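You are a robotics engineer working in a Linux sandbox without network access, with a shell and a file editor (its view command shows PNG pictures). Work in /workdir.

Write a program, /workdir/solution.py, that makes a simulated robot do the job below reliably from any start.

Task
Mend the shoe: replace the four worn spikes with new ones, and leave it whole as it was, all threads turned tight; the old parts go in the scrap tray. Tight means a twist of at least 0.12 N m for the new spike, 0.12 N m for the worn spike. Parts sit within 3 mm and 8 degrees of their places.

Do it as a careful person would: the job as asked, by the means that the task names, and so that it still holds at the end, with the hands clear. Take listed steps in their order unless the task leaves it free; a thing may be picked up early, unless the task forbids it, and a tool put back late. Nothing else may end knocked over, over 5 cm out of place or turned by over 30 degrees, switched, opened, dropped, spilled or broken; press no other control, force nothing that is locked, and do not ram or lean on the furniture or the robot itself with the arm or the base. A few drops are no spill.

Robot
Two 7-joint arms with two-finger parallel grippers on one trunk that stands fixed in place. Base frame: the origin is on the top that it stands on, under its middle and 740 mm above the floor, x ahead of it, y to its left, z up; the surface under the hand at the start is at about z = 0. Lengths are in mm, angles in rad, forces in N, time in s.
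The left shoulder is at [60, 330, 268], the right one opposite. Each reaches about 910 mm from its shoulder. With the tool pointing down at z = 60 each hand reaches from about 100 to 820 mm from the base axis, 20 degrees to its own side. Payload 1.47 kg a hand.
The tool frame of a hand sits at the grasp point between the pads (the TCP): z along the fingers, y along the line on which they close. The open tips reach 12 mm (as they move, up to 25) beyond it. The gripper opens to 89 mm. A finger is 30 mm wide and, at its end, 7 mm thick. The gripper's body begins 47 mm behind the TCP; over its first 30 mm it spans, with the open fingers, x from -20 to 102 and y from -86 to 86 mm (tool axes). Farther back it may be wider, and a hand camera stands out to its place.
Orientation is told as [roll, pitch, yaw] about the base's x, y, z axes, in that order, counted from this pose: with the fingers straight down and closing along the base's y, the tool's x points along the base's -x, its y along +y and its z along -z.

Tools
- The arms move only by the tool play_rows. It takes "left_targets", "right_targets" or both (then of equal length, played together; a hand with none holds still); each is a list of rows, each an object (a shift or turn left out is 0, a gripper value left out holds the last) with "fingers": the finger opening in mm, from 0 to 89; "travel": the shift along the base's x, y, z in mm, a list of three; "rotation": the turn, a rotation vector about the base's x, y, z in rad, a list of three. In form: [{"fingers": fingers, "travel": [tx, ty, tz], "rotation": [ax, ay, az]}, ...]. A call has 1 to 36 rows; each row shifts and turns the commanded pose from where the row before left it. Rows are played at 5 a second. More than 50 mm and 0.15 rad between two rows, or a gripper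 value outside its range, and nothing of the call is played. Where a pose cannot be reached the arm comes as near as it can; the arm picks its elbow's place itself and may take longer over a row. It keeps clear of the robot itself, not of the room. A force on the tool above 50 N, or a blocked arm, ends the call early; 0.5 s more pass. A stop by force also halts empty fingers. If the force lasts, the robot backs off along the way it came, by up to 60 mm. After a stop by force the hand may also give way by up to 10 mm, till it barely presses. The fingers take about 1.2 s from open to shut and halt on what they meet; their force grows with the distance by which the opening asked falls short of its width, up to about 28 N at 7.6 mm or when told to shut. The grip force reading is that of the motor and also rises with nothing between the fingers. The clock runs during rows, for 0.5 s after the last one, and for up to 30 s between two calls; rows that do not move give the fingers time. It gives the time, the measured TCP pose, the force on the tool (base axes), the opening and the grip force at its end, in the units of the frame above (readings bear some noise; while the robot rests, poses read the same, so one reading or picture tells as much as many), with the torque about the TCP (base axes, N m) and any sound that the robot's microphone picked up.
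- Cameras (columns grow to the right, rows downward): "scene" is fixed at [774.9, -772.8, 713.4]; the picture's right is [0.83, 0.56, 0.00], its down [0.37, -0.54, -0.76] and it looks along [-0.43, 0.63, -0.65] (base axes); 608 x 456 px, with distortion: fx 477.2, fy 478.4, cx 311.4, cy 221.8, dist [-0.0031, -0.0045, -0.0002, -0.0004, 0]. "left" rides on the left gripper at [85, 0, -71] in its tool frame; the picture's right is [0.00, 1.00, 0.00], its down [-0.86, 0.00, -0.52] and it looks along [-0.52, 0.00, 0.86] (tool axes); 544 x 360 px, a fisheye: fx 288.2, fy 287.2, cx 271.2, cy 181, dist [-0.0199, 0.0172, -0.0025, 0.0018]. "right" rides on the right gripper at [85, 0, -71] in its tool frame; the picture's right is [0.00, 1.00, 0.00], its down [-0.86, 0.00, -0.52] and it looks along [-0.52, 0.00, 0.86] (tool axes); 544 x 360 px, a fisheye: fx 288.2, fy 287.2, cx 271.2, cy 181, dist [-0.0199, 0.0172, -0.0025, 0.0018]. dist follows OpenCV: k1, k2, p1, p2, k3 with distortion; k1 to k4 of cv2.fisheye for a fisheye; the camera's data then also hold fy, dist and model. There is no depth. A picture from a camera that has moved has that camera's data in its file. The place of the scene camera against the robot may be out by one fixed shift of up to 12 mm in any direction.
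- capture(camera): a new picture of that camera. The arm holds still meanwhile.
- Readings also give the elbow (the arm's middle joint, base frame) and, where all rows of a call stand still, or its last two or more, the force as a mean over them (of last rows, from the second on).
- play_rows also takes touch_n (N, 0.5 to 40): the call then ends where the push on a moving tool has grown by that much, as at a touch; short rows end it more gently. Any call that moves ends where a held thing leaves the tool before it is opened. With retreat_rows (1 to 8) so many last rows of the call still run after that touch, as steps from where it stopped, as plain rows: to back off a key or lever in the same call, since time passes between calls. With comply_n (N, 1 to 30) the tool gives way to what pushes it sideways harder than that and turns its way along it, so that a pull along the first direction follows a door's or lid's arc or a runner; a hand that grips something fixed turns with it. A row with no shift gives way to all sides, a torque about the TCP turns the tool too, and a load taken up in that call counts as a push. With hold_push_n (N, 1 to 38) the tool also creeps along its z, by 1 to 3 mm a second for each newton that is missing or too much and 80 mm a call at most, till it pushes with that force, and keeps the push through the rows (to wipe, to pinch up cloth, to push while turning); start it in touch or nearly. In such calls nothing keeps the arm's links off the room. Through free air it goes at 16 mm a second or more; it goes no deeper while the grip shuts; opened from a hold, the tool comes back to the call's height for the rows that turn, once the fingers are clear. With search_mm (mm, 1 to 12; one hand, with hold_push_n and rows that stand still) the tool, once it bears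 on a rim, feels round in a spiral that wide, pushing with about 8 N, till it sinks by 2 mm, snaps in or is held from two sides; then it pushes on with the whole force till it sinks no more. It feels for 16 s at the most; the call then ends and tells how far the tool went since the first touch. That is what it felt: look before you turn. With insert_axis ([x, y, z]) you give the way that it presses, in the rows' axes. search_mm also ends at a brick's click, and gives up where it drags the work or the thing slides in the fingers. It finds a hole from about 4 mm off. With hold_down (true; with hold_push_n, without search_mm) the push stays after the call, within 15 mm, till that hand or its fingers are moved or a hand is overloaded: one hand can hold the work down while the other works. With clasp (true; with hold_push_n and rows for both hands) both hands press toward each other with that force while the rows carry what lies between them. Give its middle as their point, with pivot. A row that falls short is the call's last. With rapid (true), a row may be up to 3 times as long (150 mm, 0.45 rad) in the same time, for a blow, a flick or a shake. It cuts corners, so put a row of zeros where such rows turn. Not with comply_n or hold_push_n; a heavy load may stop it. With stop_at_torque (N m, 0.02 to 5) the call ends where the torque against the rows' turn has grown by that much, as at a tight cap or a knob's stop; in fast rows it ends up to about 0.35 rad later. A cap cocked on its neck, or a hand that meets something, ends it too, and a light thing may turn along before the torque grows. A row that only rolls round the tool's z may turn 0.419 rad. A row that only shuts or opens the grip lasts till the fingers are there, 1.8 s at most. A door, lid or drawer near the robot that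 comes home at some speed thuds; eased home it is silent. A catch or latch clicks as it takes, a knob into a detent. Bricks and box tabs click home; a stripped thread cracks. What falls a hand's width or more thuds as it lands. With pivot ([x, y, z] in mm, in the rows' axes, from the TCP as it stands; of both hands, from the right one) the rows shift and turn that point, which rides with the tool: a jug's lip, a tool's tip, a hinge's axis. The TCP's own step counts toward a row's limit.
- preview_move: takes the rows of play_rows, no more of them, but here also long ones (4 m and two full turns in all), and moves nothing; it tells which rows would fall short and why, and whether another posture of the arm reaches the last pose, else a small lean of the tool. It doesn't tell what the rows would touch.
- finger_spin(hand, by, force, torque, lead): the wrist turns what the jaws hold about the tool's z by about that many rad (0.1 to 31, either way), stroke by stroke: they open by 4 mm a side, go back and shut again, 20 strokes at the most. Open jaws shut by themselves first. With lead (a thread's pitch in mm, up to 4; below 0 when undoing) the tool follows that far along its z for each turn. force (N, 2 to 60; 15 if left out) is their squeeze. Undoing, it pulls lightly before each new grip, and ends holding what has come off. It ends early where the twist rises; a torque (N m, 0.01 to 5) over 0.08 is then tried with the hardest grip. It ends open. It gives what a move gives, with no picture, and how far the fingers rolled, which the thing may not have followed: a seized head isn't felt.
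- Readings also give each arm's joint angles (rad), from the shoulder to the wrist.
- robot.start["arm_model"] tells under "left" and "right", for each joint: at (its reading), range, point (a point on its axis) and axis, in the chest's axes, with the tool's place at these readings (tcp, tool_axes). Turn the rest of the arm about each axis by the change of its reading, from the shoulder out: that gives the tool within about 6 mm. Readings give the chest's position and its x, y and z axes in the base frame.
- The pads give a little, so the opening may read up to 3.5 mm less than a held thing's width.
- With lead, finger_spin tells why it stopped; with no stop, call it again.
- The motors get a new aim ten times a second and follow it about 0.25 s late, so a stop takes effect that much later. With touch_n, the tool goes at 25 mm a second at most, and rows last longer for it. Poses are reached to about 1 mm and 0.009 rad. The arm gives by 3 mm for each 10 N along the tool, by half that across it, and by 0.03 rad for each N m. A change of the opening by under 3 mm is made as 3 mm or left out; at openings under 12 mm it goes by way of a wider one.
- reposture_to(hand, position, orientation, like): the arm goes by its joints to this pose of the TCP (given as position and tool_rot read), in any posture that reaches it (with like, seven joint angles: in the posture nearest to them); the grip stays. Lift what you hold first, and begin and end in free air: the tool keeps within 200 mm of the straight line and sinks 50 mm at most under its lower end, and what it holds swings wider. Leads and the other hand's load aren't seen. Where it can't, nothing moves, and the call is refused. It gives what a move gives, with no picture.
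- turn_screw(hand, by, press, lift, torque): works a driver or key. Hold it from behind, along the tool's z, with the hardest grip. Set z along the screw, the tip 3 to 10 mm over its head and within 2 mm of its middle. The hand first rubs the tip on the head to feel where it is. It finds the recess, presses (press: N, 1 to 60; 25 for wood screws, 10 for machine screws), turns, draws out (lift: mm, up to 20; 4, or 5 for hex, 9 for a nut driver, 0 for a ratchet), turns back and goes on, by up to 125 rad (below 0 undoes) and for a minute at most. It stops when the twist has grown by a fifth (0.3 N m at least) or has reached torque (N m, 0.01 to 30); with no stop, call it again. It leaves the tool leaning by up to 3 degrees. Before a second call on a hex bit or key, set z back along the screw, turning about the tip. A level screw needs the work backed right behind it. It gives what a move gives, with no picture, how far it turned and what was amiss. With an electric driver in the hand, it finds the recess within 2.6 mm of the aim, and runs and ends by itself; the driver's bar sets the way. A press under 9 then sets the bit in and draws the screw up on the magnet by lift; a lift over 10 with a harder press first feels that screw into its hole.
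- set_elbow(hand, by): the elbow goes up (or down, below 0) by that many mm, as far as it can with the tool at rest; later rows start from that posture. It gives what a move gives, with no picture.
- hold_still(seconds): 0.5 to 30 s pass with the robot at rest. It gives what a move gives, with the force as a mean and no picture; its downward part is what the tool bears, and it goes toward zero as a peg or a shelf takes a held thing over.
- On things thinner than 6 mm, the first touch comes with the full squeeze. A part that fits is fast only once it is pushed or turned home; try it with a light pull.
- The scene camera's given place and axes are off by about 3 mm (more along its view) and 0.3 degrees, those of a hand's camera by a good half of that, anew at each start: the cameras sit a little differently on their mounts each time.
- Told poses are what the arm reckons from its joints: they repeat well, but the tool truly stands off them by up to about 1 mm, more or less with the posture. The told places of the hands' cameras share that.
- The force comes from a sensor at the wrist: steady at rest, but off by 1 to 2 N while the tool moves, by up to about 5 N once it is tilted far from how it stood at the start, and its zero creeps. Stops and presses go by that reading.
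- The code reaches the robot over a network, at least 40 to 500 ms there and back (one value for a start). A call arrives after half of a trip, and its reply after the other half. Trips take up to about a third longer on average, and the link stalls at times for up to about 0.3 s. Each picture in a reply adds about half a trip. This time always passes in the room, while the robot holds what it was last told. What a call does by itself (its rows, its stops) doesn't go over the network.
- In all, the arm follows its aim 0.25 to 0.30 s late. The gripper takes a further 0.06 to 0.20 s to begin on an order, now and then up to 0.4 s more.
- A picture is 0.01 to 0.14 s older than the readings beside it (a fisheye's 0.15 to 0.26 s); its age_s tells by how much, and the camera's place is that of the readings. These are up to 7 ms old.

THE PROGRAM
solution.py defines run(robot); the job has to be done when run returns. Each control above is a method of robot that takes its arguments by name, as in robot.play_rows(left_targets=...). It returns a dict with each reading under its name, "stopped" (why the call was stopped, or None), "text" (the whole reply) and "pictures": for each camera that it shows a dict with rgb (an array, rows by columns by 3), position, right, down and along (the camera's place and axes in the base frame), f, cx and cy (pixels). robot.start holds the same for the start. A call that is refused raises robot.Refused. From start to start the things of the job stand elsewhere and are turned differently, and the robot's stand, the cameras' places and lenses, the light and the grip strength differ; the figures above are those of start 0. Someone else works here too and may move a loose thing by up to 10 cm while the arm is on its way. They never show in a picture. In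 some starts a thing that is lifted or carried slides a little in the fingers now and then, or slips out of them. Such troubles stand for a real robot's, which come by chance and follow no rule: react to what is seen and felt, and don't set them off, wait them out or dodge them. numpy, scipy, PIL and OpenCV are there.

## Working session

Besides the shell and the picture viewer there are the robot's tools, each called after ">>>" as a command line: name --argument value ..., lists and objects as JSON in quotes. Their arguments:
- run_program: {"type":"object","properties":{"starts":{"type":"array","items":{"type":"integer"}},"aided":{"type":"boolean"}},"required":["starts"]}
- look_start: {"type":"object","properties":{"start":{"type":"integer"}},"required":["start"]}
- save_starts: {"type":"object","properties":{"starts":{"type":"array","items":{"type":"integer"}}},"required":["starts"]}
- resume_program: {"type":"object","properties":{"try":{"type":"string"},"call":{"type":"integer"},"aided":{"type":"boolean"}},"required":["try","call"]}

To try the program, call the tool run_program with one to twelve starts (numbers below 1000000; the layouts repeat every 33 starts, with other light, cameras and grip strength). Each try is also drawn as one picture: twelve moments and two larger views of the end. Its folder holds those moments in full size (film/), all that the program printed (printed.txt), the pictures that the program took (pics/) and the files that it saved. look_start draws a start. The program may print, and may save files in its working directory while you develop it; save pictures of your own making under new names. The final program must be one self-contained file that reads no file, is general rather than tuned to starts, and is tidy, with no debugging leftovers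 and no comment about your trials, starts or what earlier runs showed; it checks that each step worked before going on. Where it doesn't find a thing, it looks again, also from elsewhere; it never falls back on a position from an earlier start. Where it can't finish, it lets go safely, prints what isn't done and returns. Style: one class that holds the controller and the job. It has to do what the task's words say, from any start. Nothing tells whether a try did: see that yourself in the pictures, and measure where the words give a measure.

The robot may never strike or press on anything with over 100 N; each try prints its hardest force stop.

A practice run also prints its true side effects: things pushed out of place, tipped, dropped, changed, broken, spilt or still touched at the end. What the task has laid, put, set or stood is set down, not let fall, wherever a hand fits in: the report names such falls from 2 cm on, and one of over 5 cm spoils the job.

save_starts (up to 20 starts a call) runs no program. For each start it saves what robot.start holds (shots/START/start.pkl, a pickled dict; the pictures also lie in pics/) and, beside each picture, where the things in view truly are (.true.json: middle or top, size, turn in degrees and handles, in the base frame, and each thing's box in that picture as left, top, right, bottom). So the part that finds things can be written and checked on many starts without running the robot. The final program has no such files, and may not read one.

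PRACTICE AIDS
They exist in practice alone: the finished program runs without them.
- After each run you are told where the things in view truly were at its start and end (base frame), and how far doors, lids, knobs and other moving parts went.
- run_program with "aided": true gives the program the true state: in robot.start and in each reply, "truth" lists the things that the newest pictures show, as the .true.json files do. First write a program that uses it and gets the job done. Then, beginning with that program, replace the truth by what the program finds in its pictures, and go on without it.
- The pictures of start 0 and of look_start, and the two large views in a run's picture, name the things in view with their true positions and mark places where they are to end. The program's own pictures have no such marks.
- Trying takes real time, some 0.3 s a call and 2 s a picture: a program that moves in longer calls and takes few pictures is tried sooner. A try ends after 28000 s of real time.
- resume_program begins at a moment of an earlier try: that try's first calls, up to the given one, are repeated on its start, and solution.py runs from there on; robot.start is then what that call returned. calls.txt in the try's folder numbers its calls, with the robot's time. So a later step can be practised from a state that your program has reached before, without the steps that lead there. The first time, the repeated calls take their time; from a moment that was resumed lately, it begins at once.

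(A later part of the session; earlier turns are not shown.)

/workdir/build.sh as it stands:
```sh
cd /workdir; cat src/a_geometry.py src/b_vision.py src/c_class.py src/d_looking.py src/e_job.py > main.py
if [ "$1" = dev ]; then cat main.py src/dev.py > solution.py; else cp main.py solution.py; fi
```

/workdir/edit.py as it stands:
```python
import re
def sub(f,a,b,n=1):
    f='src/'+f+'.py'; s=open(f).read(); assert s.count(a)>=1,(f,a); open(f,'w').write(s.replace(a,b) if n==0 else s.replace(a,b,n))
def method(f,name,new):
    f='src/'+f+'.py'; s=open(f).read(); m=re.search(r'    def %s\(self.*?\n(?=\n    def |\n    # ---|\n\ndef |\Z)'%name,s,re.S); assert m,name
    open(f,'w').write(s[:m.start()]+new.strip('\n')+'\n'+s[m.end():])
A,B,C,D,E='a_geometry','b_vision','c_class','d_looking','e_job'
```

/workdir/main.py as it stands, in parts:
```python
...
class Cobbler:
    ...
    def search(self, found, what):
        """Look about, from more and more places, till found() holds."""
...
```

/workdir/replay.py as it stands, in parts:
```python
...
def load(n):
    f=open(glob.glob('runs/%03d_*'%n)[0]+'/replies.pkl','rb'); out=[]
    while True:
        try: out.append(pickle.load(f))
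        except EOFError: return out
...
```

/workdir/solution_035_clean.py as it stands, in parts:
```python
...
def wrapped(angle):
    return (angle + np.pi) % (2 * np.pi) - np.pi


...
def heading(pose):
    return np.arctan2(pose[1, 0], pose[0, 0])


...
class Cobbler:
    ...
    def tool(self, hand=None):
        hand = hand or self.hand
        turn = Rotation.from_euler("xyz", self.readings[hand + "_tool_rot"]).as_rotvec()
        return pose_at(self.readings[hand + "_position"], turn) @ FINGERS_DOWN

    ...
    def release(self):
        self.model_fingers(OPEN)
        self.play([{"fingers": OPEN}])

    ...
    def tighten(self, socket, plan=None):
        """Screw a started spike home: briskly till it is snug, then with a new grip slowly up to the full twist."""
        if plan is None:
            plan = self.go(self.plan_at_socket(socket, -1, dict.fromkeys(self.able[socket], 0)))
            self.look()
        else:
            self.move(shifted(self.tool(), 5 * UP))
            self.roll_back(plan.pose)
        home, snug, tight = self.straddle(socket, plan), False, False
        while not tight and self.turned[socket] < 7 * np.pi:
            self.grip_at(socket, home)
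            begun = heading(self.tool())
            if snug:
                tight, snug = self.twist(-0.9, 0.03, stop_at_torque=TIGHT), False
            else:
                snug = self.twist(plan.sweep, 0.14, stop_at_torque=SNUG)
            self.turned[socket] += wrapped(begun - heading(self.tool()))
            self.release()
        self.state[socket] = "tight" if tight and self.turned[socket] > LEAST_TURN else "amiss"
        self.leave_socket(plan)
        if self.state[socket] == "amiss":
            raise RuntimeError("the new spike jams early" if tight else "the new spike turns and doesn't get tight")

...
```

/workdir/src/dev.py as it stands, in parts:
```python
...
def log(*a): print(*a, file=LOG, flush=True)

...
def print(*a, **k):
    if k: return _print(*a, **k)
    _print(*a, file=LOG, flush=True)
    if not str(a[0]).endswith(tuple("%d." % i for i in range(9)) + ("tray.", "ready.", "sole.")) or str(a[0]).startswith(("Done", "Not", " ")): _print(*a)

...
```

>>> run_program --starts '[150,152]'

```text
start 150: the program ran to its end; ended at 615 s after 339 calls; force stops 0; side effects: none; picture: runs/037_start150/film.png
truly, at the start (base frame, mm): new spike middle [362.0, -423.0, 7.0], turned 66.0 degrees; new spike middle [340.0, -534.0, 7.0], turned -72.0 degrees; new spike middle [267.0, -220.0, 141.0], turned -90.0 degrees; new spike middle [212.0, -272.0, 141.0], turned -90.0 degrees; new spike middle [217.0, -637.0, 7.0], turned 109.0 degrees; new spike middle [217.0, -372.0, 141.0], turned -90.0 degrees; new spike middle [268.0, -372.0, 141.0], turned -90.0 degrees; new spike middle [307.0, -428.0, 7.0], turned 17.0 degrees; worn spike middle [236.0, -174.0, 140.0], turned -90.0 degrees; worn spike middle [208.0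, -220.0, 140.0], turned -90.0 degrees; worn spike middle [268.0, -272.0, 140.0], turned -90.0 degrees; worn spike middle [243.0, -422.0, 140.0], turned -90.0 degrees; scrap top [224.0, -80.0, 4.0], turned 149.0 degrees; scrap tray middle [224.0, -80.0, 15.0], turned 149.0 degrees; spike block middle [240.0, -555.0, 8.0], turned -90.0 degrees; toe guards carton middle [670.0, 130.0, 28.0], turned -92.0 degrees
truly, at the end (base frame, mm): new spike middle [268.0, -272.0, 141.0], turned 90.0 degrees; new spike middle [208.0, -220.0, 141.0], turned 130.0 degrees; new spike middle [267.0, -220.0, 141.0], turned -90.0 degrees; new spike middle [212.0, -272.0, 141.0], turned -90.0 degrees; new spike middle [236.0, -174.0, 141.0], turned 176.0 degrees; new spike middle [217.0, -372.0, 141.0], turned -90.0 degrees; new spike middle [268.0, -372.0, 141.0], turned -90.0 degrees; new spike middle [243.0, -422.0, 141.0], turned 115.0 degrees; worn spike middle [248.0, -114.0, 10.0], turned -45.0 degrees; worn spike middle [191.0, -100.0, 10.0], turned 150.0 degrees; worn spike middle [177.0, -53.0, 10.0], turned -105.0 degrees; worn spike middle [235.0, -65.0, 10.0], turned 15.0 degrees; scrap top [225.0, -80.0, 4.0], turned 149.0 degrees; heel grips carton middle [660.0, 280.0, 28.0], turned -84.0 degrees; mug middle [530.0, 620.0, 48.0], turned -50.0 degrees; shaft shims carton middle [670.0, 650.0, 28.0], turned -95.0 degrees
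Checking the work.
Done: 4 spikes replaced and tight, the worn ones are in the tray.
sim time 615.2 calls 339 cpu 44

start 152: the program ran to its end; ended at 798 s after 420 calls; force stops 0; side effects: none; picture: runs/037_start152/film.png
truly, at the start (base frame, mm): new spike middle [231.0, 62.0, 7.0], turned 5.0 degrees; new spike middle [-38.0, 165.0, 7.0], turned -151.0 degrees; new spike middle [387.0, 292.0, 141.0], turned -135.0 degrees; new spike middle [311.0, 294.0, 141.0], turned -135.0 degrees; new spike middle [301.0, 134.0, 7.0], turned 175.0 degrees; new spike middle [244.0, 220.0, 141.0], turned -135.0 degrees; new spike middle [280.0, 184.0, 141.0], turned -135.0 degrees; new spike middle [374.0, 223.0, 7.0], turned -175.0 degrees; worn spike middle [397.0, 346.0, 140.0], turned -135.0 degrees; worn spike middle [345.0, 334.0, 140.0], turned -135.0 degrees; worn spike middle [351.0, 255.0, 140.0], turned -135.0 degrees; worn spike middle [227.0, 166.0, 140.0], turned -135.0 degrees; scrap top [502.0, 445.0, 4.0], turned -135.0 degrees; scrap tray middle [502.0, 445.0, 15.0], turned -135.0 degrees
truly, at the end (base frame, mm): new spike middle [397.0, 346.0, 141.0], turned 88.0 degrees; new spike middle [351.0, 255.0, 141.0], turned -38.0 degrees; new spike middle [387.0, 292.0, 141.0], turned -135.0 degrees; new spike middle [311.0, 294.0, 141.0], turned -135.0 degrees; new spike middle [345.0, 334.0, 141.0], turned -70.0 degrees; new spike middle [244.0, 220.0, 141.0], turned -135.0 degrees; new spike middle [280.0, 184.0, 141.0], turned -135.0 degrees; new spike middle [227.0, 166.0, 141.0], turned -111.0 degrees; worn spike middle [500.0, 397.0, 10.0], turned 164.0 degrees; worn spike middle [553.0, 447.0, 10.0], turned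 60.0 degrees; worn spike middle [521.0, 484.0, 10.0], turned 135.0 degrees; worn spike middle [504.0, 444.0, 10.0], turned 105.0 degrees; scrap top [504.0, 446.0, 4.0], turned -135.0 degrees
Checking the work.
Done: 4 spikes replaced and tight, the worn ones are in the tray.
sim time 797.6 calls 420 cpu 79
```

```bash
cd /workdir && md5sum solution.py && ls runs/037_start150 runs/037_start152 && grep -h -i -E "50 N|above|too hard|overload" runs/0[23]*/log.txt | cut -c1-330 | tail -20
```

```text
7fa4965b8bda54d70680078377a85d0b  solution.py
runs/037_start150:
calls.txt
film
film.png
log.txt
pics
printed.txt
replies.pkl
solution.py

runs/037_start152:
calls.txt
film
film.png
log.txt
pics
printed.txt
replies.pkl
solution.py
327 insert>tighten>release r 1x{'fingers': 36.0}  t 616.7 p [235.9, -174.4, 164.0] r [-0.003, -0.002, -2.293] F [-0.3, 0.6, -0.1] Tz 0.0 w 36.3  ['stops so far: 1, the hardest at 50 N']
328 grip_at>roll_back>twist r 6x{'rotation': [0.0, 0.0, 0.29], 'travel': [0.0, 0.0, 0.14]}  t 618.6 p [235.4, -174.5, 164.6] r [-0.002, -0.002, -0.515] F [-0.4, 0.7, 0.0] Tz -0.01 w 36.3  ['stops so far: 1, the hardest at 50 N']
329 tighten>grip_at>move r 1x{'travel': [1.02, 0.83, 1.4], 'rotation': [0.0, 0.0, -0.01]} {'touch_n': 10.0} t 619.4 p [236.8, -173.4, 166.5] r [-0.002, -0.002, -0.527] F [-0.4, 0.7, -0.3] Tz 0.0 w 36.3  ['stops so far: 1, the hardest at 50 N']
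330 tighten>grip_at>shut r 1x{'fingers': 0}  t 620.8 p [236.2, -174.1, 166.1] r [-0.007, -0.002, -0.529] F [-1.7, -2.0, 0.5] Tz -0.03 w 24.4  ['stops so far: 1, the hardest at 50 N']
331 insert>tighten>twist r 31x{'rotation': [0.0, 0.0, -0.03], 'travel': [0.0, 0.0, -0.01]} {'stop_at_torque': 0.19} t 623.8 p [236.2, -174.1, 166.1] r [-0.005, -0.002, -0.661] F [-0.5, 0.3, -0.2] Tz 0.03 w 24.4  ['stops so far: 1, the hardest at 50 N', 'stopped in row 6 (right hand): the torque grew by the amount asked; the comm
332 insert>tighten>release r 1x{'fingers': 36.0}  t 625.0 p [236.2, -174.1, 166.0] r [-0.005, -0.002, -0.661] F [-0.3, 0.7, -0.2] Tz -0.01 w 36.3  ['stops so far: 1, the hardest at 50 N']
333 tighten>leave_socket>move r 2x{'travel': [0.0, 0.0, 6.0]} {'touch_n': 10.0} t 626.1 p [236.2, -174.6, 178.7] r [-0.004, -0.002, -0.661] F [-0.3, 0.7, -0.2] Tz 0.0 w 36.3  ['stops so far: 1, the hardest at 50 N']
334 leave_socket>roll_back>twist r 1x{'rotation': [0.0, 0.0, 0.14], 'travel': [0.0, 0.0, 0.07]}  t 627.1 p [236.3, -174.5, 178.2] r [-0.005, -0.004, -0.52] F [-0.3, 0.7, 0.0] Tz -0.01 w 36.3  ['stops so far: 1, the hardest at 50 N']
335 tighten>leave_socket>withdraw r 2x{'travel': [-0.01, 0.06, 10.0]} {'touch_n': 10.0} t 628.5 p [236.0, -174.3, 198.6] r [-0.003, -0.004, -0.522] F [-0.2, 0.8, -0.1] Tz -0.01 w 36.3  ['stops so far: 1, the hardest at 50 N']
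336 <genexpr>>swing>reposture r   t 629.9 p [218.8, -76.3, 197.8] r [-0.005, -0.004, -0.52] F [-0.4, 0.4, 0.0] Tz 0.0 w 36.3 q [0.525, -0.625, 0.443, 2.634, 0.281, 1.107, -1.857] ['stops so far: 1, the hardest at 50 N']
338 <genexpr>>swing>reposture r   t 632.1 p [240.0, -297.1, 286.7] r [0.002, 0.007, -1.572] F [-0.4, 0.9, 0.3] Tz -0.01 w 36.3 q [0.08, -1.089, 0.051, 2.642, 0.052, 1.585, -1.463] ['stops so far: 1, the hardest at 50 N']
340 <genexpr>>swing>reposture r   t 635.5 p [288.8, -272.9, 282.0] r [0.002, -0.3, 3.142] F [-0.4, 0.8, 0.0] Tz 0.04 w 36.3 q [0.182, -0.579, 0.005, 2.379, 0.056, 1.639, 0.182] ['stops so far: 1, the hardest at 50 N']
342 <genexpr>>swing>reposture r   t 643.9 p [179.2, -491.1, 263.2] r [-0.461, -0.415, 2.476] F [-0.1, 0.8, 0.0] Tz 0.02 w 36.3 q [-0.421, -0.611, -0.639, 2.405, 0.017, 1.747, -0.113] ['stops so far: 1, the hardest at 50 N']
343 <genexpr>>swing>reposture r   t 646.3 p [-14.5, -471.1, 217.4] r [-1.003, -0.396, 1.869] F [0.0, 0.7, -0.5] Tz -0.05 w 36.3 q [-0.997, -0.637, -1.295, 2.428, -0.024, 1.854, -0.417] ['stops so far: 1, the hardest at 50 N']
344 <genexpr>>swing>reposture r   t 648.0 p [177.6, -414.4, 333.2] r [-1.202, 0.005, 2.862] F [-0.3, 0.7, -0.4] Tz 0.02 w 36.3 q [-0.414, -0.724, -0.876, 2.466, 0.382, 2.014, -0.604] ['stops so far: 1, the hardest at 50 N']
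345 <genexpr>>swing>reposture r   t 649.5 p [157.2, -215.4, 426.0] r [-1.277, 0.366, -2.428] F [-0.2, 0.8, -0.9] Tz 0.13 w 36.3 q [0.195, -0.827, -0.471, 2.503, 0.775, 2.169, -0.775] ['stops so far: 1, the hardest at 50 N']
346 <genexpr>>swing>reposture r   t 651.0 p [-59.4, -163.4, 474.0] r [-1.299, 0.66, -1.43] F [0.0, 0.8, 0.0] Tz 0.18 w 36.3 q [0.794, -0.925, -0.07, 2.545, 1.173, 2.321, -0.951] ['stops so far: 1, the hardest at 50 N']
347 <genexpr>>swing>reposture r   t 652.5 p [-222.2, -351.2, 473.3] r [-1.319, 0.872, -0.452] F [-0.2, 0.2, 0.2] Tz 0.08 w 36.3 q [1.4, -1.019, 0.335, 2.587, 1.567, 2.468, -1.129] ['stops so far: 1, the hardest at 50 N']
348 <genexpr>>swing>reposture r   t 655.3 p [-367.6, -245.4, 215.1] r [0.077, -0.183, -0.204] F [-0.2, 0.8, 0.0] Tz -0.03 w 36.3 q [2.159, 0.072, 0.843, 1.995, -0.122, 1.29, 0.106] ['stops so far: 1, the hardest at 50 N']
349 <genexpr>>swing>reposture r   t 656.7 p [-438.5, -123.4, 343.5] r [-0.176, 0.038, -0.561] F [-0.5, 0.9, -0.4] Tz 0.02 w 36.3 q [1.95, 0.229, 0.838, 1.536, -0.003, 1.382, 0.183] ['stops so far: 1, the hardest at 50 N']
```

```bash
cd /workdir && python - <<'E'
import re,numpy as np
for r in ('037_start150','037_start152'):
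    rows=[]
    for l in open(f'runs/{r}/log.txt'):
        m=re.search(r' F \[([^\]]*)\]',l)
        if m:
            F=np.array([float(x) for x in m.group(1).split(',')])
            rows.append((np.linalg.norm(F),l.strip()[:230]))
    rows.sort(reverse=True)
    print(r)
    for n,l in rows[:10]: print(round(n),l)
E
```

```text
037_start150
15 265 unscrew>lifts_off r 3x{'travel': [0.0, 0.0, 1.3]}  t 484.5 p [236.8, -174.0, 167.2] r [-0.002, -0.003, -0.262] F [4.7, 4.5, -13.0] Tz 0.02 w 24.1
11 271 unscrew>lifts_off r 3x{'travel': [0.0, 0.0, 1.3]}  t 495.4 p [236.7, -174.0, 167.3] r [-0.002, 0.0, -0.263] F [3.6, 3.4, -9.5] Tz 0.02 w 24.1
10 259 unscrew>lifts_off r 3x{'travel': [0.0, 0.0, 1.3]}  t 473.4 p [236.5, -173.8, 167.8] r [-0.007, -0.002, -0.263] F [3.4, 3.6, -9.1] Tz 0.01 w 24.1
10 186 unscrew>lifts_off r 3x{'travel': [0.0, 0.0, 1.3]}  t 346.6 p [208.3, -220.1, 167.1] r [-0.002, -0.007, -0.002] F [3.9, 1.9, -8.8] Tz -0.01 w 24.9
10 117 unscrew>lifts_off r 3x{'travel': [0.0, 0.0, 1.3]}  t 224.4 p [268.6, -272.3, 168.2] r [-0.002, 0.0, -0.262] F [4.9, 0.9, -8.4] Tz 0.0 w 24.1
10 192 unscrew>lifts_off r 3x{'travel': [0.0, 0.0, 1.3]}  t 356.7 p [208.8, -220.2, 167.8] r [0.003, -0.005, 0.009] F [3.6, 2.0, -8.6] Tz 0.0 w 24.9
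9 111 unscrew>lifts_off r 3x{'travel': [0.0, 0.0, 1.3]}  t 214.5 p [268.2, -272.4, 167.7] r [0.0, 0.009, -0.263] F [2.0, 4.8, -7.9] Tz -0.03 w 24.1
9 155 start_thread>first_turn>twist r 15x{'rotation': [0.0, 0.0, -0.14], 'travel': [0.0, 0.0, -0.07]} {'pivot': [-0.0, -0.0, -0.0]} t 294.5 p [268.6, -272.8, 165.7] r [0.002, 0.002, 1.832] F [-5.0, -3.8, 6.9] Tz 0.02 w 24.9
9 25 unscrew>lifts_off r 3x{'travel': [0.0, 0.0, 1.3]}  t 62.5 p [242.6, -422.1, 167.6] r [0.005, 0.0, 2.363] F [-0.8, 1.5, -9.1] Tz 0.03 w 24.1
8 19 unscrew>lifts_off r 3x{'travel': [0.0, 0.0, 1.3]}  t 52.5 p [242.5, -422.3, 167.6] r [0.002, 0.005, 2.351] F [1.4, -4.9, -6.7] Tz -0.04 w 24.1
037_start152
13 28 unscrew>lifts_off l 3x{'travel': [0.0, 0.0, 1.3]}  t 71.5 p [227.1, 165.7, 167.3] r [-0.005, -0.004, -1.56] F [5.0, -6.7, -9.6] Tz -0.02 w 24.0
13 391 insert>start_thread>lifts_off l 2x{'travel': [0.0, 0.0, 1.3]}  t 745.9 p [397.4, 345.8, 165.5] r [0.003, -0.009, 1.574] F [7.4, 0.5, -10.2] Tz 0.01 w 24.4
12 22 unscrew>lifts_off l 3x{'travel': [0.0, 0.0, 1.3]}  t 61.9 p [226.8, 165.3, 167.2] r [0.0, -0.001, -1.573] F [4.7, -6.2, -8.9] Tz -0.01 w 24.0
11 117 unscrew>lifts_off l 3x{'travel': [0.0, 0.0, 1.3]}  t 226.7 p [350.8, 254.3, 167.0] r [-0.004, -0.002, -1.565] F [5.2, -1.6, -9.6] Tz 0.03 w 24.0
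11 350 unscrew>lifts_off l 3x{'travel': [0.0, 0.0, 1.3]}  t 669.8 p [397.3, 346.2, 167.8] r [0.002, -0.003, -1.044] F [5.7, 0.6, -9.4] Tz -0.01 w 24.0
11 344 unscrew>lifts_off l 3x{'travel': [0.0, 0.0, 1.3]}  t 660.2 p [397.4, 346.3, 167.2] r [0.0, 0.0, -1.049] F [5.5, 0.6, -9.2] Tz 0.01 w 24.0
11 249 unscrew>lifts_off l 3x{'travel': [0.0, 0.0, 1.3]}  t 494.3 p [344.7, 333.9, 166.6] r [0.004, -0.002, -0.777] F [-0.7, -1.9, -10.5] Tz 0.03 w 24.9
10 111 unscrew>lifts_off l 3x{'travel': [0.0, 0.0, 1.3]}  t 217.0 p [350.8, 254.8, 167.1] r [0.0, 0.002, -1.571] F [3.5, 1.1, -9.0] Tz 0.03 w 24.0
9 338 unscrew>lifts_off l 3x{'travel': [0.0, 0.0, 1.3]}  t 650.3 p [397.3, 346.4, 167.4] r [-0.002, 0.0, -1.049] F [2.6, -0.3, -9.1] Tz -0.01 w 24.0
9 254 unscrew>lifts_off l 3x{'travel': [0.0, 0.0, 1.3]}  t 503.2 p [345.0, 333.4, 167.9] r [0.006, -0.007, -0.784] F [4.4, 0.2, -7.9] Tz -0.01 w 24.9
```

```bash
cd /workdir && python - <<'E'
import glob,re
for f in sorted(glob.glob('runs/0[1-3]*/log.txt')):
    L=open(f).read().split('\n'); last=0
    for i,l in enumerate(L):
        m=re.search(r'stops so far: (\d+), the hardest at (\d+)',l)
        if m and int(m.group(1))>last:
            last=int(m.group(1))
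            if int(f[5:8])>=18:
                print(f); 
                for k in L[max(0,i-2):i+1]: print('    ',k[:420])
E
```

```text
runs/018_start43/log.txt
     351 insert>start_thread>move r 1x{'travel': [-0.53, -1.22, -5.69]} {'touch_n': 10.0} t 693.1 p [218.8, -98.8, 178.4] r [-0.002, -0.001, -2.093] F [-0.5, -0.4, 1.2] Tz 0.01 w 24.7  
     352 insert>start_thread>feel_toward r 11x{'travel': [-0.01, -0.0, -1.45]} {'touch_n': 3.0} t 696.2 p [218.7, -98.4, 163.6] r [0.002, 0.0, -2.098] F [-0.2, -0.7, 1.6] Tz 0.01 w 24.7  ["stopped in row 11 (right hand): the force on the tool changed by as much as was asked; the commanded pose now lies on the row's line, as far along as the tool g"]
     353 insert>start_thread r 2x{} {'hold_push_n': 8, 'search_mm': 5} t 707.9 p [216.7, -100.1, 163.7] r [0.003, -0.002, -2.044] F [-0.5, -1.0, 1.3] Tz 0.01 w 24.7  ['the right tool went since the first touch: [-2.0, -1.7, 0.1]', 'stops so far: 1, the hardest at 50 N', 'stopped in row 2 (right hand): the force on the tool passed its limit at 50 N (the readings are from after the stop); the commanded pose is now the measu
runs/020_start51/log.txt
        inside [ 0.07  0.   21.6 ] axis [-0. -0. -1.] truth [237.0, -174.0, 160.0] tilt 0 err [-1.04  0.27 -0.4 ]
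     308 insert>start_thread>move r 1x{'travel': [0.49, -0.05, -5.6]} {'touch_n': 10.0} t 567.5 p [236.5, -173.3, 176.0] r [0.002, 0.005, -0.517] F [-0.5, 0.5, 0.2] Tz -0.01 w 24.4  
     309 insert>start_thread>feel_toward r 11x{'travel': [-0.0, -0.04, -1.49]} {'touch_n': 3.0} t 569.7 p [235.7, -174.3, 166.7] r [-0.001, 0.009, -0.527] F [2.0, 1.5, 0.2] Tz -0.01 w 24.8  ['stops so far: 1, the hardest at 50 N', 'stopped in row 8 (right hand): the force on the tool passed its limit at 50 N (the readings are from after the stop); the commanded pose is now the measured one']
runs/024_start121/log.txt
     == starting a new spike in socket 6
     Starting a new spike in socket 6.
     367 <genexpr>>swing>reposture r   t 830.2 p [158.0, 130.3, 163.9] r [0.005, 0.0, 1.049] F [0.1, 0.7, -1.3] Tz -0.04 w 24.5 q [0.494, 0.12, 0.885, 2.143, -0.112, 0.923, -2.747] ['stops so far: 1, the hardest at 70 N', 'stopped (right hand): the force on the tool passed its limit at 70 N (the readings are from after the stop); the commanded pose is now the measured one']
```

```bash
cd /workdir && cat > probe.py <<'E'
def run(robot):
    s = robot.start
    print([l[:260] for l in s["text"].split("\n") if "stop" in l])
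    print({k: s[k] for k in s if k.endswith(("position", "force", "width")) and not k.startswith("chest")})
E
cp probe.py solution.py
python - <<'E'
for r in ('036_start150','036_start152'):
    t=0;out=[]
    for l in open(f'/workdir/runs/{r}/calls.txt'):
        n,tt,_,name=l.split()[:4]; tt=float(tt)
        out.append(({'play_rows':'','reposture_to':'R','capture':f'\n[{n}]C'}[name])+('%.1f'%(tt-t) if name!='capture' else '')); t=tt
    s=' '.join(out)
    print(r); print('\n'.join(x for x in s.split('\n') if len(x)>70))
E
```

```text
036_start150
[13]C 3.2 2.8 0.9 1.4 2.9 1.2 1.5 2.0 0.9 1.4 3.6 1.3 2.2 2.0 0.9 1.5 2.9 1.3 1.2 2.0 1.5 R2.5 R2.5 R3.1 
[75]C 1.2 2.4 0.9 3.6 1.3 1.4 0.8 2.1 0.8 0.9 2.8 0.9 1.4 4.0 1.3 2.0 1.5 3.9 1.0 2.2 1.8 3.0 1.3 1.1 0.9 1.4 R2.7 
[103]C 2.9 2.9 0.8 1.5 2.9 1.3 1.4 2.1 0.8 1.2 2.9 1.2 1.5 2.0 0.9 1.4 2.8 1.3 1.1 2.1 1.4 R2.1 R1.4 
[163]C 1.4 2.2 0.9 3.6 1.3 1.0 1.5 0.9 2.0 0.9 3.0 0.9 1.4 3.7 1.4 2.1 1.4 3.5 1.0 1.9 0.8 1.5 2.7 1.2 1.2 0.8 1.4 R2.2 
[192]C 2.9 3.1 0.9 1.5 2.8 1.3 1.4 2.1 1.0 1.2 2.9 1.2 1.5 2.0 0.9 1.4 2.8 1.3 1.1 2.0 1.5 R2.8 R2.7 1.7 
[233]C 1.3 2.1 0.8 3.7 1.2 1.6 0.8 2.3 0.9 2.8 0.9 1.4 3.7 1.7 2.2 0.9 1.2 3.4 1.3 1.8 1.5 3.1 1.3 1.1 0.8 1.6 R2.1 
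[261]C 3.1 2.8 0.9 1.5 2.8 1.2 1.5 2.0 0.9 0.9 1.4 2.8 1.3 1.4 2.1 0.8 1.6 2.9 1.2 1.5 2.0 0.9 1.4 2.8 1.3 1.1 2.2 1.6 R2.1 R1.9 
[312]C 1.2 2.3 0.8 3.7 1.2 1.5 0.8 2.1 0.9 2.7 0.9 1.4 3.7 1.7 2.0 0.8 1.5 3.4 1.3 1.8 1.5 2.7 1.3 1.1 0.9 1.4 R1.4 
036_start152
[16]C 2.9 2.8 0.8 1.4 2.8 1.3 1.4 2.0 0.8 1.4 2.8 1.2 1.4 2.0 0.8 1.4 2.8 1.2 1.2 2.0 0.8 1.5 2.8 1.2 1.0 2.1 1.5 R3.0 R2.4 
[82]C 1.4 1.6 1.2 0.8 3.6 1.2 1.4 0.8 2.0 0.9 2.9 0.8 1.2 3.6 1.0 2.0 0.8 1.4 4.3 1.2 2.0 0.8 1.2 2.9 1.2 1.1 0.8 1.5 R2.4 
[112]C 3.7 2.8 0.8 1.4 2.8 1.2 1.6 2.0 0.8 1.4 2.9 1.2 1.5 2.0 0.8 0.8 1.4 2.8 1.2 1.1 2.1 1.4 R1.4 R2.3 
[230]C 1.3 2.3 0.8 3.6 1.2 1.4 0.8 2.0 0.8 2.9 0.8 1.4 3.6 1.3 2.0 0.8 1.4 3.4 1.2 1.8 1.5 2.5 1.2 1.1 0.8 1.4 R2.0 
[258]C 2.8 2.9 0.9 1.4 3.6 1.2 2.2 2.0 0.8 1.4 2.8 1.2 1.4 2.0 0.8 0.8 1.4 2.8 1.2 1.1 2.0 1.4 R2.2 R2.0 
[318]C 1.3 2.3 0.9 3.6 1.1 1.5 0.8 2.2 0.8 2.8 0.8 1.5 3.5 1.3 2.0 1.4 3.5 1.4 2.0 0.8 1.2 1.9 1.2 1.1 1.4 R1.7 
[345]C 3.0 2.8 0.9 1.4 3.0 1.1 1.5 2.0 0.8 1.4 2.8 1.2 1.2 2.0 0.8 1.2 2.8 1.2 1.1 2.1 1.4 R3.2 R1.9 
[392]C 1.3 2.2 0.8 3.6 1.2 1.2 0.8 2.0 0.8 3.2 0.8 1.4 4.6 1.2 2.0 0.8 0.8 1.4 3.4 1.2 1.8 0.8 1.7 3.3 1.3 1.0 0.9 1.4 R2.4 
```

>>> resume_program --try "036_start152" --call 84

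```text
start 152: the program ran to its end; ended at 163 s after 0 calls; force stops 1, the hardest at 50 N; side effects: sp new7 is still touched; picture: runs/038_start152/film.png
truly, at the start (base frame, mm): new spike middle [231.0, 62.0, 7.0], turned 5.0 degrees; new spike middle [-38.0, 165.0, 7.0], turned -151.0 degrees; new spike middle [387.0, 292.0, 141.0], turned -135.0 degrees; new spike middle [311.0, 294.0, 141.0], turned -135.0 degrees; new spike middle [301.0, 134.0, 7.0], turned 175.0 degrees; new spike middle [244.0, 220.0, 141.0], turned -135.0 degrees; new spike middle [280.0, 184.0, 141.0], turned -135.0 degrees; new spike middle [374.0, 223.0, 7.0], turned -175.0 degrees; worn spike middle [397.0, 346.0, 140.0], turned -135.0 degrees; worn spike middle [345.0, 334.0, 140.0], turned -135.0 degrees; worn spike middle [351.0, 255.0, 140.0], turned -135.0 degrees; worn spike middle [227.0, 166.0, 140.0], turned -135.0 degrees; scrap top [502.0, 445.0, 4.0], turned -135.0 degrees; scrap tray middle [502.0, 445.0, 15.0], turned -135.0 degrees
truly, at the end (base frame, mm): new spike middle [231.0, 62.0, 7.0], turned 5.0 degrees; new spike middle [-38.0, 165.0, 7.0], turned -151.0 degrees; new spike middle [387.0, 292.0, 141.0], turned -135.0 degrees; new spike middle [311.0, 294.0, 141.0], turned -135.0 degrees; new spike middle [301.0, 134.0, 7.0], turned 175.0 degrees; new spike middle [244.0, 220.0, 141.0], turned -135.0 degrees; new spike middle [280.0, 184.0, 141.0], turned -135.0 degrees; worn spike middle [397.0, 346.0, 140.0], turned -135.0 degrees; worn spike middle [345.0, 334.0, 140.0], turned -135.0 degrees; worn spike middle [351.0, 255.0, 140.0], turned -135.0 degrees; worn spike middle [501.0, 443.0, 10.0], turned -30.0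 degrees; scrap top [502.0, 445.0, 4.0], turned -135.0 degrees; spike block middle [73.0, 166.0, 8.0], turned -121.0 degrees; scrap tray middle [502.0, 445.0, 15.0], turned -135.0 degrees
['stops so far: 1, the hardest at 50 N', 'stopped in row 6 (left hand): the force on the tool passed its limit at 50 N (the readings are from after the stop); the commanded pose is now the measured one']
{'left_position': [229.2, 163.9, 172.2], 'left_force': [1.9, -3.1, -0.3], 'left_grip_width': 24.4, 'left_grasp_force': 27.8, 'right_position': [451.4, -127.3, 412.3], 'right_force': [0.3, 0.3, 0.0], 'right_grip_width': 35.6, 'right_grasp_force': 0.0}
```

>>> resume_program --try "036_start150" --call 215

```text
start 150: the program ran to its end; ended at 400 s after 0 calls; force stops 0; side effects: none; picture: runs/039_start150/film.png
truly, at the start (base frame, mm): new spike middle [362.0, -423.0, 7.0], turned 66.0 degrees; new spike middle [340.0, -534.0, 7.0], turned -72.0 degrees; new spike middle [267.0, -220.0, 141.0], turned -90.0 degrees; new spike middle [212.0, -272.0, 141.0], turned -90.0 degrees; new spike middle [217.0, -637.0, 7.0], turned 109.0 degrees; new spike middle [217.0, -372.0, 141.0], turned -90.0 degrees; new spike middle [268.0, -372.0, 141.0], turned -90.0 degrees; new spike middle [307.0, -428.0, 7.0], turned 17.0 degrees; worn spike middle [236.0, -174.0, 140.0], turned -90.0 degrees; worn spike middle [208.0, -220.0, 140.0], turned -90.0 degrees; worn spike middle [268.0, -272.0, 140.0], turned -90.0 degrees; worn spike middle [243.0, -422.0, 140.0], turned -90.0 degrees; scrap top [224.0, -80.0, 4.0], turned 149.0 degrees; scrap tray middle [224.0, -80.0, 15.0], turned 149.0 degrees; spike block middle [240.0, -555.0, 8.0], turned -90.0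 degrees; toe guards carton middle [670.0, 130.0, 28.0], turned -92.0 degrees
truly, at the end (base frame, mm): new spike middle [268.0, -272.0, 141.0], turned 41.0 degrees; new spike middle [340.0, -534.0, 7.0], turned -72.0 degrees; new spike middle [267.0, -220.0, 141.0], turned -90.0 degrees; new spike middle [212.0, -272.0, 141.0], turned -90.0 degrees; new spike middle [217.0, -637.0, 7.0], turned 109.0 degrees; new spike middle [217.0, -372.0, 141.0], turned -90.0 degrees; new spike middle [268.0, -372.0, 141.0], turned -90.0 degrees; new spike middle [243.0, -422.0, 141.0], turned 120.0 degrees; worn spike middle [236.0, -174.0, 140.0], turned -90.0 degrees; worn spike middle [250.0, -114.0, 13.0], turned -105.0 degrees; worn spike middle [177.0, -52.0, 10.0], turned -120.0 degrees; worn spike middle [235.0, -64.0, 10.0], turned 15.0 degrees; scrap top [224.0, -80.0, 4.0], turned 149.0 degrees; scrap tray middle [224.0, -80.0, 15.0], turned 149.0 degrees; heel grips carton middle [660.0, 280.0, 28.0], turned -84.0 degrees; mug middle [530.0, 620.0, 48.0], turned -50.0 degrees
['stopped (right hand): the held thing left the tool; the commanded pose is now the measured one']
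{'left_position': [522.7, 412.7, 360.8], 'left_force': [-0.4, 0.1, 0.5], 'left_grip_width': 35.7, 'left_grasp_force': 0.0, 'right_position': [218.4, -85.1, 115.2], 'right_force': [-0.3, -0.5, 0.3], 'right_grip_width': 0.0, 'right_grasp_force': 21.5}
```

```bash
cd /workdir && cp probe.py solution.py && md5sum solution.py solution_035_clean.py main.py
```

```text
fb2ae27ab353fddefe3cac0d1d85fac0  solution.py
f66bbd9545888882e056756053d768e3  solution_035_clean.py
f66bbd9545888882e056756053d768e3  main.py
```

>>> resume_program --try "036_start150" --call 235

```text
start 150: the program ran to its end; ended at 438 s after 0 calls; force stops 0; side effects: sp new4 is still touched; picture: runs/040_start150/film.png
truly, at the start (base frame, mm): new spike middle [362.0, -423.0, 7.0], turned 66.0 degrees; new spike middle [340.0, -534.0, 7.0], turned -72.0 degrees; new spike middle [267.0, -220.0, 141.0], turned -90.0 degrees; new spike middle [212.0, -272.0, 141.0], turned -90.0 degrees; new spike middle [217.0, -637.0, 7.0], turned 109.0 degrees; new spike middle [217.0, -372.0, 141.0], turned -90.0 degrees; new spike middle [268.0, -372.0, 141.0], turned -90.0 degrees; new spike middle [307.0, -428.0, 7.0], turned 17.0 degrees; worn spike middle [236.0, -174.0, 140.0], turned -90.0 degrees; worn spike middle [208.0, -220.0, 140.0], turned -90.0 degrees; worn spike middle [268.0, -272.0, 140.0], turned -90.0 degrees; worn spike middle [243.0, -422.0, 140.0], turned -90.0 degrees; scrap top [224.0, -80.0, 4.0], turned 149.0 degrees; scrap tray middle [224.0, -80.0, 15.0], turned 149.0 degrees; spike block middle [240.0, -555.0, 8.0], turned -90.0 degrees; toe guards carton middle [670.0, 130.0, 28.0], turned -92.0 degrees
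truly, at the end (base frame, mm): new spike middle [268.0, -272.0, 141.0], turned 41.0 degrees; new spike middle [340.0, -534.0, 7.0], turned -72.0 degrees; new spike middle [267.0, -220.0, 141.0], turned -90.0 degrees; new spike middle [212.0, -272.0, 141.0], turned -90.0 degrees; new spike middle [210.0, -219.0, 145.0], turned -161.0 degrees; new spike middle [217.0, -372.0, 141.0], turned -90.0 degrees; new spike middle [268.0, -372.0, 141.0], turned -90.0 degrees; new spike middle [243.0, -422.0, 141.0], turned 120.0 degrees; worn spike middle [236.0, -174.0, 140.0], turned -90.0 degrees; worn spike middle [177.0, -52.0, 10.0], turned -120.0 degrees; worn spike middle [235.0, -64.0, 10.0], turned 15.0 degrees; scrap tray middle [224.0, -80.0, 15.0], turned 149.0 degrees; spike block middle [240.0, -555.0, 8.0], turned -90.0 degrees; heel grips carton middle [660.0, 280.0, 28.0], turned -84.0 degrees; mug middle [530.0, 620.0, 48.0], turned -50.0 degrees; shaft shims carton middle [670.0, 650.0, 28.0], turned -95.0 degrees
["stopped in row 9 (right hand): the force on the tool changed by as much as was asked; the commanded pose now lies on the row's line, as far along as the tool got"]
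{'left_position': [522.8, 412.6, 360.8], 'left_force': [-0.2, 0.2, 0.7], 'left_grip_width': 35.7, 'left_grasp_force': 0.0, 'right_position': [209.8, -218.9, 168.0], 'right_force': [-0.7, -0.3, 0.7], 'right_grip_width': 24.4, 'right_grasp_force': 27.7}
```

>>> resume_program --try "036_start150" --call 314

```text
start 150: the program ran to its end; ended at 579 s after 0 calls; force stops 0; side effects: sp new1 is still touched; picture: runs/041_start150/film.png
truly, at the start (base frame, mm): new spike middle [362.0, -423.0, 7.0], turned 66.0 degrees; new spike middle [340.0, -534.0, 7.0], turned -72.0 degrees; new spike middle [267.0, -220.0, 141.0], turned -90.0 degrees; new spike middle [212.0, -272.0, 141.0], turned -90.0 degrees; new spike middle [217.0, -637.0, 7.0], turned 109.0 degrees; new spike middle [217.0, -372.0, 141.0], turned -90.0 degrees; new spike middle [268.0, -372.0, 141.0], turned -90.0 degrees; new spike middle [307.0, -428.0, 7.0], turned 17.0 degrees; worn spike middle [236.0, -174.0, 140.0], turned -90.0 degrees; worn spike middle [208.0, -220.0, 140.0], turned -90.0 degrees; worn spike middle [268.0, -272.0, 140.0], turned -90.0 degrees; worn spike middle [243.0, -422.0, 140.0], turned -90.0 degrees; scrap top [224.0, -80.0, 4.0], turned 149.0 degrees; scrap tray middle [224.0, -80.0, 15.0], turned 149.0 degrees; spike block middle [240.0, -555.0, 8.0], turned -90.0 degrees; toe guards carton middle [670.0, 130.0, 28.0], turned -92.0 degrees
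truly, at the end (base frame, mm): new spike middle [268.0, -272.0, 141.0], turned 41.0 degrees; new spike middle [236.0, -174.0, 144.0], turned 5.0 degrees; new spike middle [267.0, -220.0, 141.0], turned -90.0 degrees; new spike middle [212.0, -272.0, 141.0], turned -90.0 degrees; new spike middle [208.0, -220.0, 142.0], turned 143.0 degrees; new spike middle [217.0, -372.0, 141.0], turned -90.0 degrees; new spike middle [268.0, -372.0, 141.0], turned -90.0 degrees; new spike middle [243.0, -422.0, 141.0], turned 120.0 degrees; worn spike middle [191.0, -101.0, 11.0], turned -47.0 degrees; worn spike middle [208.0, -88.0, 10.0], turned 57.0 degrees; worn spike middle [177.0, -52.0, 10.0], turned -120.0 degrees; worn spike middle [235.0, -64.0, 10.0], turned 15.0 degrees; scrap top [224.0, -80.0, 4.0], turned 149.0 degrees; scrap tray middle [224.0, -80.0, 15.0], turned 149.0 degrees; heel grips carton middle [660.0, 280.0, 28.0], turned -84.0 degrees; mug middle [530.0, 620.0, 48.0], turned -50.0 degrees
["stopped in row 9 (right hand): the force on the tool changed by as much as was asked; the commanded pose now lies on the row's line, as far along as the tool got"]
{'left_position': [522.9, 412.5, 360.8], 'left_force': [-0.1, 0.6, 0.5], 'left_grip_width': 35.7, 'left_grasp_force': 0.0, 'right_position': [236.7, -172.9, 166.4], 'right_force': [-0.5, 0.1, 0.9], 'right_grip_width': 24.9, 'right_grasp_force': 27.7}
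```

```bash
cd /workdir && sh build.sh && md5sum solution.py && python - <<'E'
import pickle,collections,glob
c=collections.Counter()
for p in glob.glob('/workdir/runs/03*/replies.pkl'):
    f=open(p,'rb'); pickle.load(f)
    while True:
        try: n,kw,o=pickle.load(f)
        except EOFError: break
        if n!='refused' and o.get('stopped'): c[(tuple(k for k in kw if k in('touch_n','stop_at_torque','search_mm')),o['stopped'][:110])]+=1
import re
d=collections.Counter()
for (k,s),n in c.items(): d[(k,re.sub(r'\d+','N',s))]+=n
for k,n in d.items(): print(n,k)
E
sed -n 1,110p src/a_geometry.py; grep -n "stopped" mock.py | head
```

```text
f66bbd9545888882e056756053d768e3  solution.py
76 (('touch_n',), 'stopped in row N (left hand): the force on the tool changed by as much as was asked; the commanded pose now l')
22 (('touch_n',), 'stopped in row N (left hand): the force on the tool changed by as much as was asked; the commanded pose now li')
42 (('stop_at_torque',), 'stopped in row N (left hand): the torque grew by the amount asked; the commanded pose is now the measured one')
25 (('touch_n',), 'stopped in row N (right hand): the force on the tool changed by as much as was asked; the commanded pose now ')
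8 (('touch_n',), 'stopped in row N (right hand): the force on the tool changed by as much as was asked; the commanded pose now l')
7 (('stop_at_torque',), 'stopped in row N (right hand): the torque grew by the amount asked; the commanded pose is now the measured on')
7 (('stop_at_torque',), 'stopped in row N (right hand): the torque grew by the amount asked; the commanded pose is now the measured one')
"""Replace the worn spikes of a shoe that stands sole up on a cobbler's last.

Lengths are in mm and angles in rad. A pose is a 4 x 4 matrix in the robot's base frame unless
its name says otherwise. A step that goes wrong raises RuntimeError; the job then backs off,
looks again and takes up whatever is left to do.
"""
import time
from collections import Counter
from functools import partial
from itertools import combinations, permutations, product
from types import SimpleNamespace as Record

import cv2
import numpy as np
from scipy.optimize import least_squares
from scipy.spatial.transform import Rotation

HANDS = ("left", "right")
UP = np.array([0.0, 0.0, 1.0])
FINGERS_DOWN = np.diag([-1.0, 1.0, -1.0, 1.0])

# The shoe, in its own frame: the origin is on the bench under the heel socket, x points to the heel.
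SOCKETS = np.array([(0, 0), (-50, -25.9), (-50, 25), (-150, -31.1), (-150, 25.2), (-201.8, -34.9),
                    (-201.9, 24.2), (-247.9, -6.8)])
SOLE = 139.0            # height of the treads and of the sockets' mouths
SEATED = 141.0          # height of the middle of a spike that is screwed home
# Solids are upright rounded boxes: x, y, angle, half length, half width, rounding, bottom, top.
SHOE = np.array([(x, y, 0, 0, 0, radius, bottom, SOLE) for x, y, radius, bottom in (
    (-238, -6, 32, 95), (-215, -6, 43, 82), (-185, -4, 51, 70), (-160, -3, 52, 58), (-130, -2, 51, 45),
    (-100, -2, 48, 28), (-70, -1, 46, 10), (-42, -1, 43, 10), (-15, -1, 42, 20))])
FOOT_PLATE = np.array([(-43, 0, 0, 45, 45, 8, 0, 10)])
BENCH = np.array([(-115, 62, 0, 715, 428, 0, -50, 0)])
KEEP_OUT = np.array([(0, 975, 0, 2000, 500, 0, 0, 2000), (1085, 0, 0, 500, 2000, 0, 0, 2000),
                     (-655, 435, 0, 185, 65, 10, 0, 90), (440, 400, 0, 0, 0, 90, 0, 80),
                     (-1450, 0, 0, 500, 2000, 0, 0, 200)])
UNFINISHED = {"worn": "still holds a worn spike", "empty": "is empty", "started": "holds a spike that isn't tight",
              "amiss": "holds a spike that sits badly"}

# The loose things. A spike's frame sits in the middle of its disc, z points from stem to prongs.
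TRAY_SIZE, TRAY_FLOOR = (160, 120, 30), 4.0
BLOCK_SIZE = (120, 110, 16)
SPIKE_RADIUS, STEM_END = 12.5, 7.0
PRONG_TOP = {"new": 7.5, "worn": 5.0}
ROUND_ABOUT = np.array([(0, 0, 0), (13, 0, 0), (-13, 0, 0), (0, 13, 0), (0, -13, 0)])

# Turning and gripping.
PITCH = 3.0             # of the thread
STROKE = 2 * np.pi / 3  # one turn of the wrist; two prongs on, so that the pads meet the same faces
SNUG, TIGHT = 0.10, 0.19  # N m; the job asks for 0.12
LEAST_TURN = 4.5        # a spike that gets tight sooner sits crooked in its thread
OPEN, WIDE = 36.0, 88.0  # finger opening round a spike, and to hook one out of a corner
TIP = 25.0              # how far the fingertips reach beyond the TCP when they hold a spike
BITE = 2.5              # how far they reach beyond the middle of the disc
HOVER = 60.0
PULL = 3.5              # N; a spike that stays put under this pull is held by its thread
GIVE = np.array([0.15, 0.15, 0.3])  # how far the arm gives for each newton, with the fingers down
WARY = 10.0             # N; a push that ends any move in a narrow place
TIPPED = 0.445          # how far a spike leans when it rests on its stem and its rim
PITCHES = np.radians([0, 10, -10, 20, -20, 28, -28, 35, -35, 42, 50, 57])

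# The robot: capsules (link, end, end, radius) of the right arm from its shoulder with all joints at
# zero, balls (x, y, z, radius, margin) of the hand in the tool frame, and the stand between the arms
# with the room that the robot keeps round it.
ARM_CAPSULES = (
    (0, (0, 0, -235), (0, 0, -120), 48), (0, (-45, 0, -240), (-80, 0, -240), 23),
    (1, (0, 0, -85), (0, 0, -20), 47), (1, (0, -10, 0), (0, 30, 0), 52),
    (2, (0, 75, 0), (0, 75, 105), 52), (2, (0, 38, 108), (0, 0, 110), 50), (2, (0, 0, 150), (0, 0, 200), 47),
    (3, (17, 0, 227), (40, 0, 262), 46), (3, (52, -15, 293), (52, 15, 293), 47),
    (4, (52, -65, 293), (-20, -65, 365), 47), (4, (-22, -32, 367), (-25, 0, 370), 45),
    (4, (-25, 0, 405), (-25, 0, 480), 42), (5, (-25, -18, 510), (-25, -55, 570), 42),
    (5, (-25, -55, 602), (-25, -55, 635), 42), (6, (-25, 0, 635), (-101, 0, 625), 46),
    (6, (-101, 0, 657), (-101, 0, 720), 43))
FINGER_BALLS = np.array([(x, side * y, z, radius, margin) for side in (1, -1) for xs, y, z, radius, margin in (
    ((-11.5, 0, 11.5), 3.5, 20.5, 3.5, 1), ((-11.5, 0, 11.5), 5, 9, 5, 2), ((-7, 7), 5, -5, 9, 3),
    ((0,), 12, -25, 16, 6), ((0,), 28, -38, 12, 6), ((0,), 41, -44, 11, 6), ((0,), 18, -60, 12, 6)) for x in xs])
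FINGERTIP = np.array([(x, y, z) for x, y, z in product(range(-15, 16, 2), (-7, 7), TIP - np.arange(0, 21, 2))
                      if abs(x) == 15 or z == TIP])  # points on the edges of the shut tips
GRIPPER_BALLS = np.array([(x, y, z, radius, 6) for x, ys, z, radius in (
    (-10, (-22, 0, 22), -56, 12), (18, (-22, 0, 22), -56, 12), (2, (-35, 35), -60, 17), (3, (-25, 25), -82, 27),
    (2, (-14, 14), -108, 31), (0, (0,), -135, 37), (0, (0,), -162, 37), (0, (-46, 46), -160, 12),
    (-38, (0,), -92, 19), (-38, (0,), -108, 19), (-48, (-8, 8), -84, 10),
    (87, (0,), -80, 21), (66, (0,), -93, 10), (48, (0,), -104, 10)) for y in ys])
LINK_MARGIN = 14.0
LEVERS = np.array([600, 600, 450, 450, 280, 280, 110])  # how far each joint moves the arm at most, per rad
STAND = np.array([(0, 0, 0, 0, 0, 57, 0, 40), (0, 0, 0, 0, 0, 49, 0, 75), (-24, 0, 0, 76, 15, 22, 68, 108)])
MAST = np.array([(max(-160, (95 - z) / 4), 0, z, 22) for z in range(110, 790, 22)] + [(-125, 0, 825, 110)])
LENS = np.array([85.0, 0.0, -71.0])


# ---------------------------------------------------------------------------------------------- geometry

def pose_at(position=(0, 0, 0), turn=(0, 0, 0)):
    """The pose with this position and this rotation vector."""
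    pose = np.eye(4)
    pose[:3, :3] = Rotation.from_rotvec(turn).as_matrix()
    pose[:3, 3] = position
    return pose


def tool_pose(position, yaw, pitch=0.0, roll=0.0):
    """Fingers down, then leant about the closing line (positive lifts the camera) and across it."""
    return pose_at(position, yaw * UP) @ pose_at(turn=(roll, pitch, 0)) @ FINGERS_DOWN


def shifted(pose, shift):
    return pose_at(shift) @ pose


def drawn_back(poses, distance, upward):
    """Poses drawn back along the fingers or, where upward holds, straight up."""
33:    def reply(s,stopped=None,text=''):
34:        r={'stopped':stopped,'text':text,'time':s.t}; s.calls+=1
```

```bash
cd /workdir && python - <<'E'
from edit import *
sub(E, '''            self.turned[socket] += wrapped(begun - heading(self.tool()))
            self.release()
''', '''            self.turned[socket] += wrapped(begun - heading(self.tool()))
            if (snug or tight) and "torque" not in self.readings["stopped"]:
                raise RuntimeError(self.readings["stopped"])
            self.release()
''')
E
sh build.sh; md5sum solution.py; diff solution.py solution_035_clean.py; grep -n "stop_at_torque" mock.py | cut -c1-260; grep -n "reply(" mock.py | cut -c1-200
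```

```text
aebc4dfdfeb42b1f14e4fc0a4b3bdf25  solution.py
1620,1621d1619
<             if (snug or tight) and "torque" not in self.readings["stopped"]:
<                 raise RuntimeError(self.readings["stopped"])
121:    def play_rows(s,left_targets=None,right_targets=None,touch_n=None,stop_at_torque=None,hold_push_n=None,search_mm=None,pivot=None,**kw):
136:                if x.turn>6.7 and stop_at_torque and r[2]<0 and x.turn>6.55+2.4*stop_at_torque: x.turn=min(x.turn,7); return s.reply('torque')
33:    def reply(s,stopped=None,text=''):
67:        s.c.readings=s.reply(); s.calls-=1; s.c.hand=h; a=s.arms[h]; a.centres[a.link==7,:3]=carry(a.tool,hand_balls(s.w[h])[:,:3]); C=ball_centres(a,s.q[h][None])[0]; m=a.link>=2
113:        s.t+=1+np.abs(b-a).max()/.85; s.carry_on(hand); s.trouble(hand); return s.reply()
129:            return s.reply('it sank')
136:                if x.turn>6.7 and stop_at_torque and r[2]<0 and x.turn>6.55+2.4*stop_at_torque: x.turn=min(x.turn,7); return s.reply('torque')
155:                return s.reply('touch')
157:            if not ok[0] or np.any(q<s.arms[h].limits[0]) or np.any(q>s.arms[h].limits[1]): return s.reply(None,'out of reach')
170:        return s.reply()
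```

```bash
cd /workdir && cp -r src src_042 && OMP_NUM_THREADS=1 timeout 500 python mock.py 0 5 2>&1 | tail -6; awk 'length>120' solution.py | wc -l
```

```text
0 OK  sim 647s calls 330 pics 42 minclear 16.7 top 333 edge 117 falls [] cpu 55s
5 OK  sim 649s calls 331 pics 39 minclear 9.5 top 283 edge 194 falls [] cpu 50s
0
```

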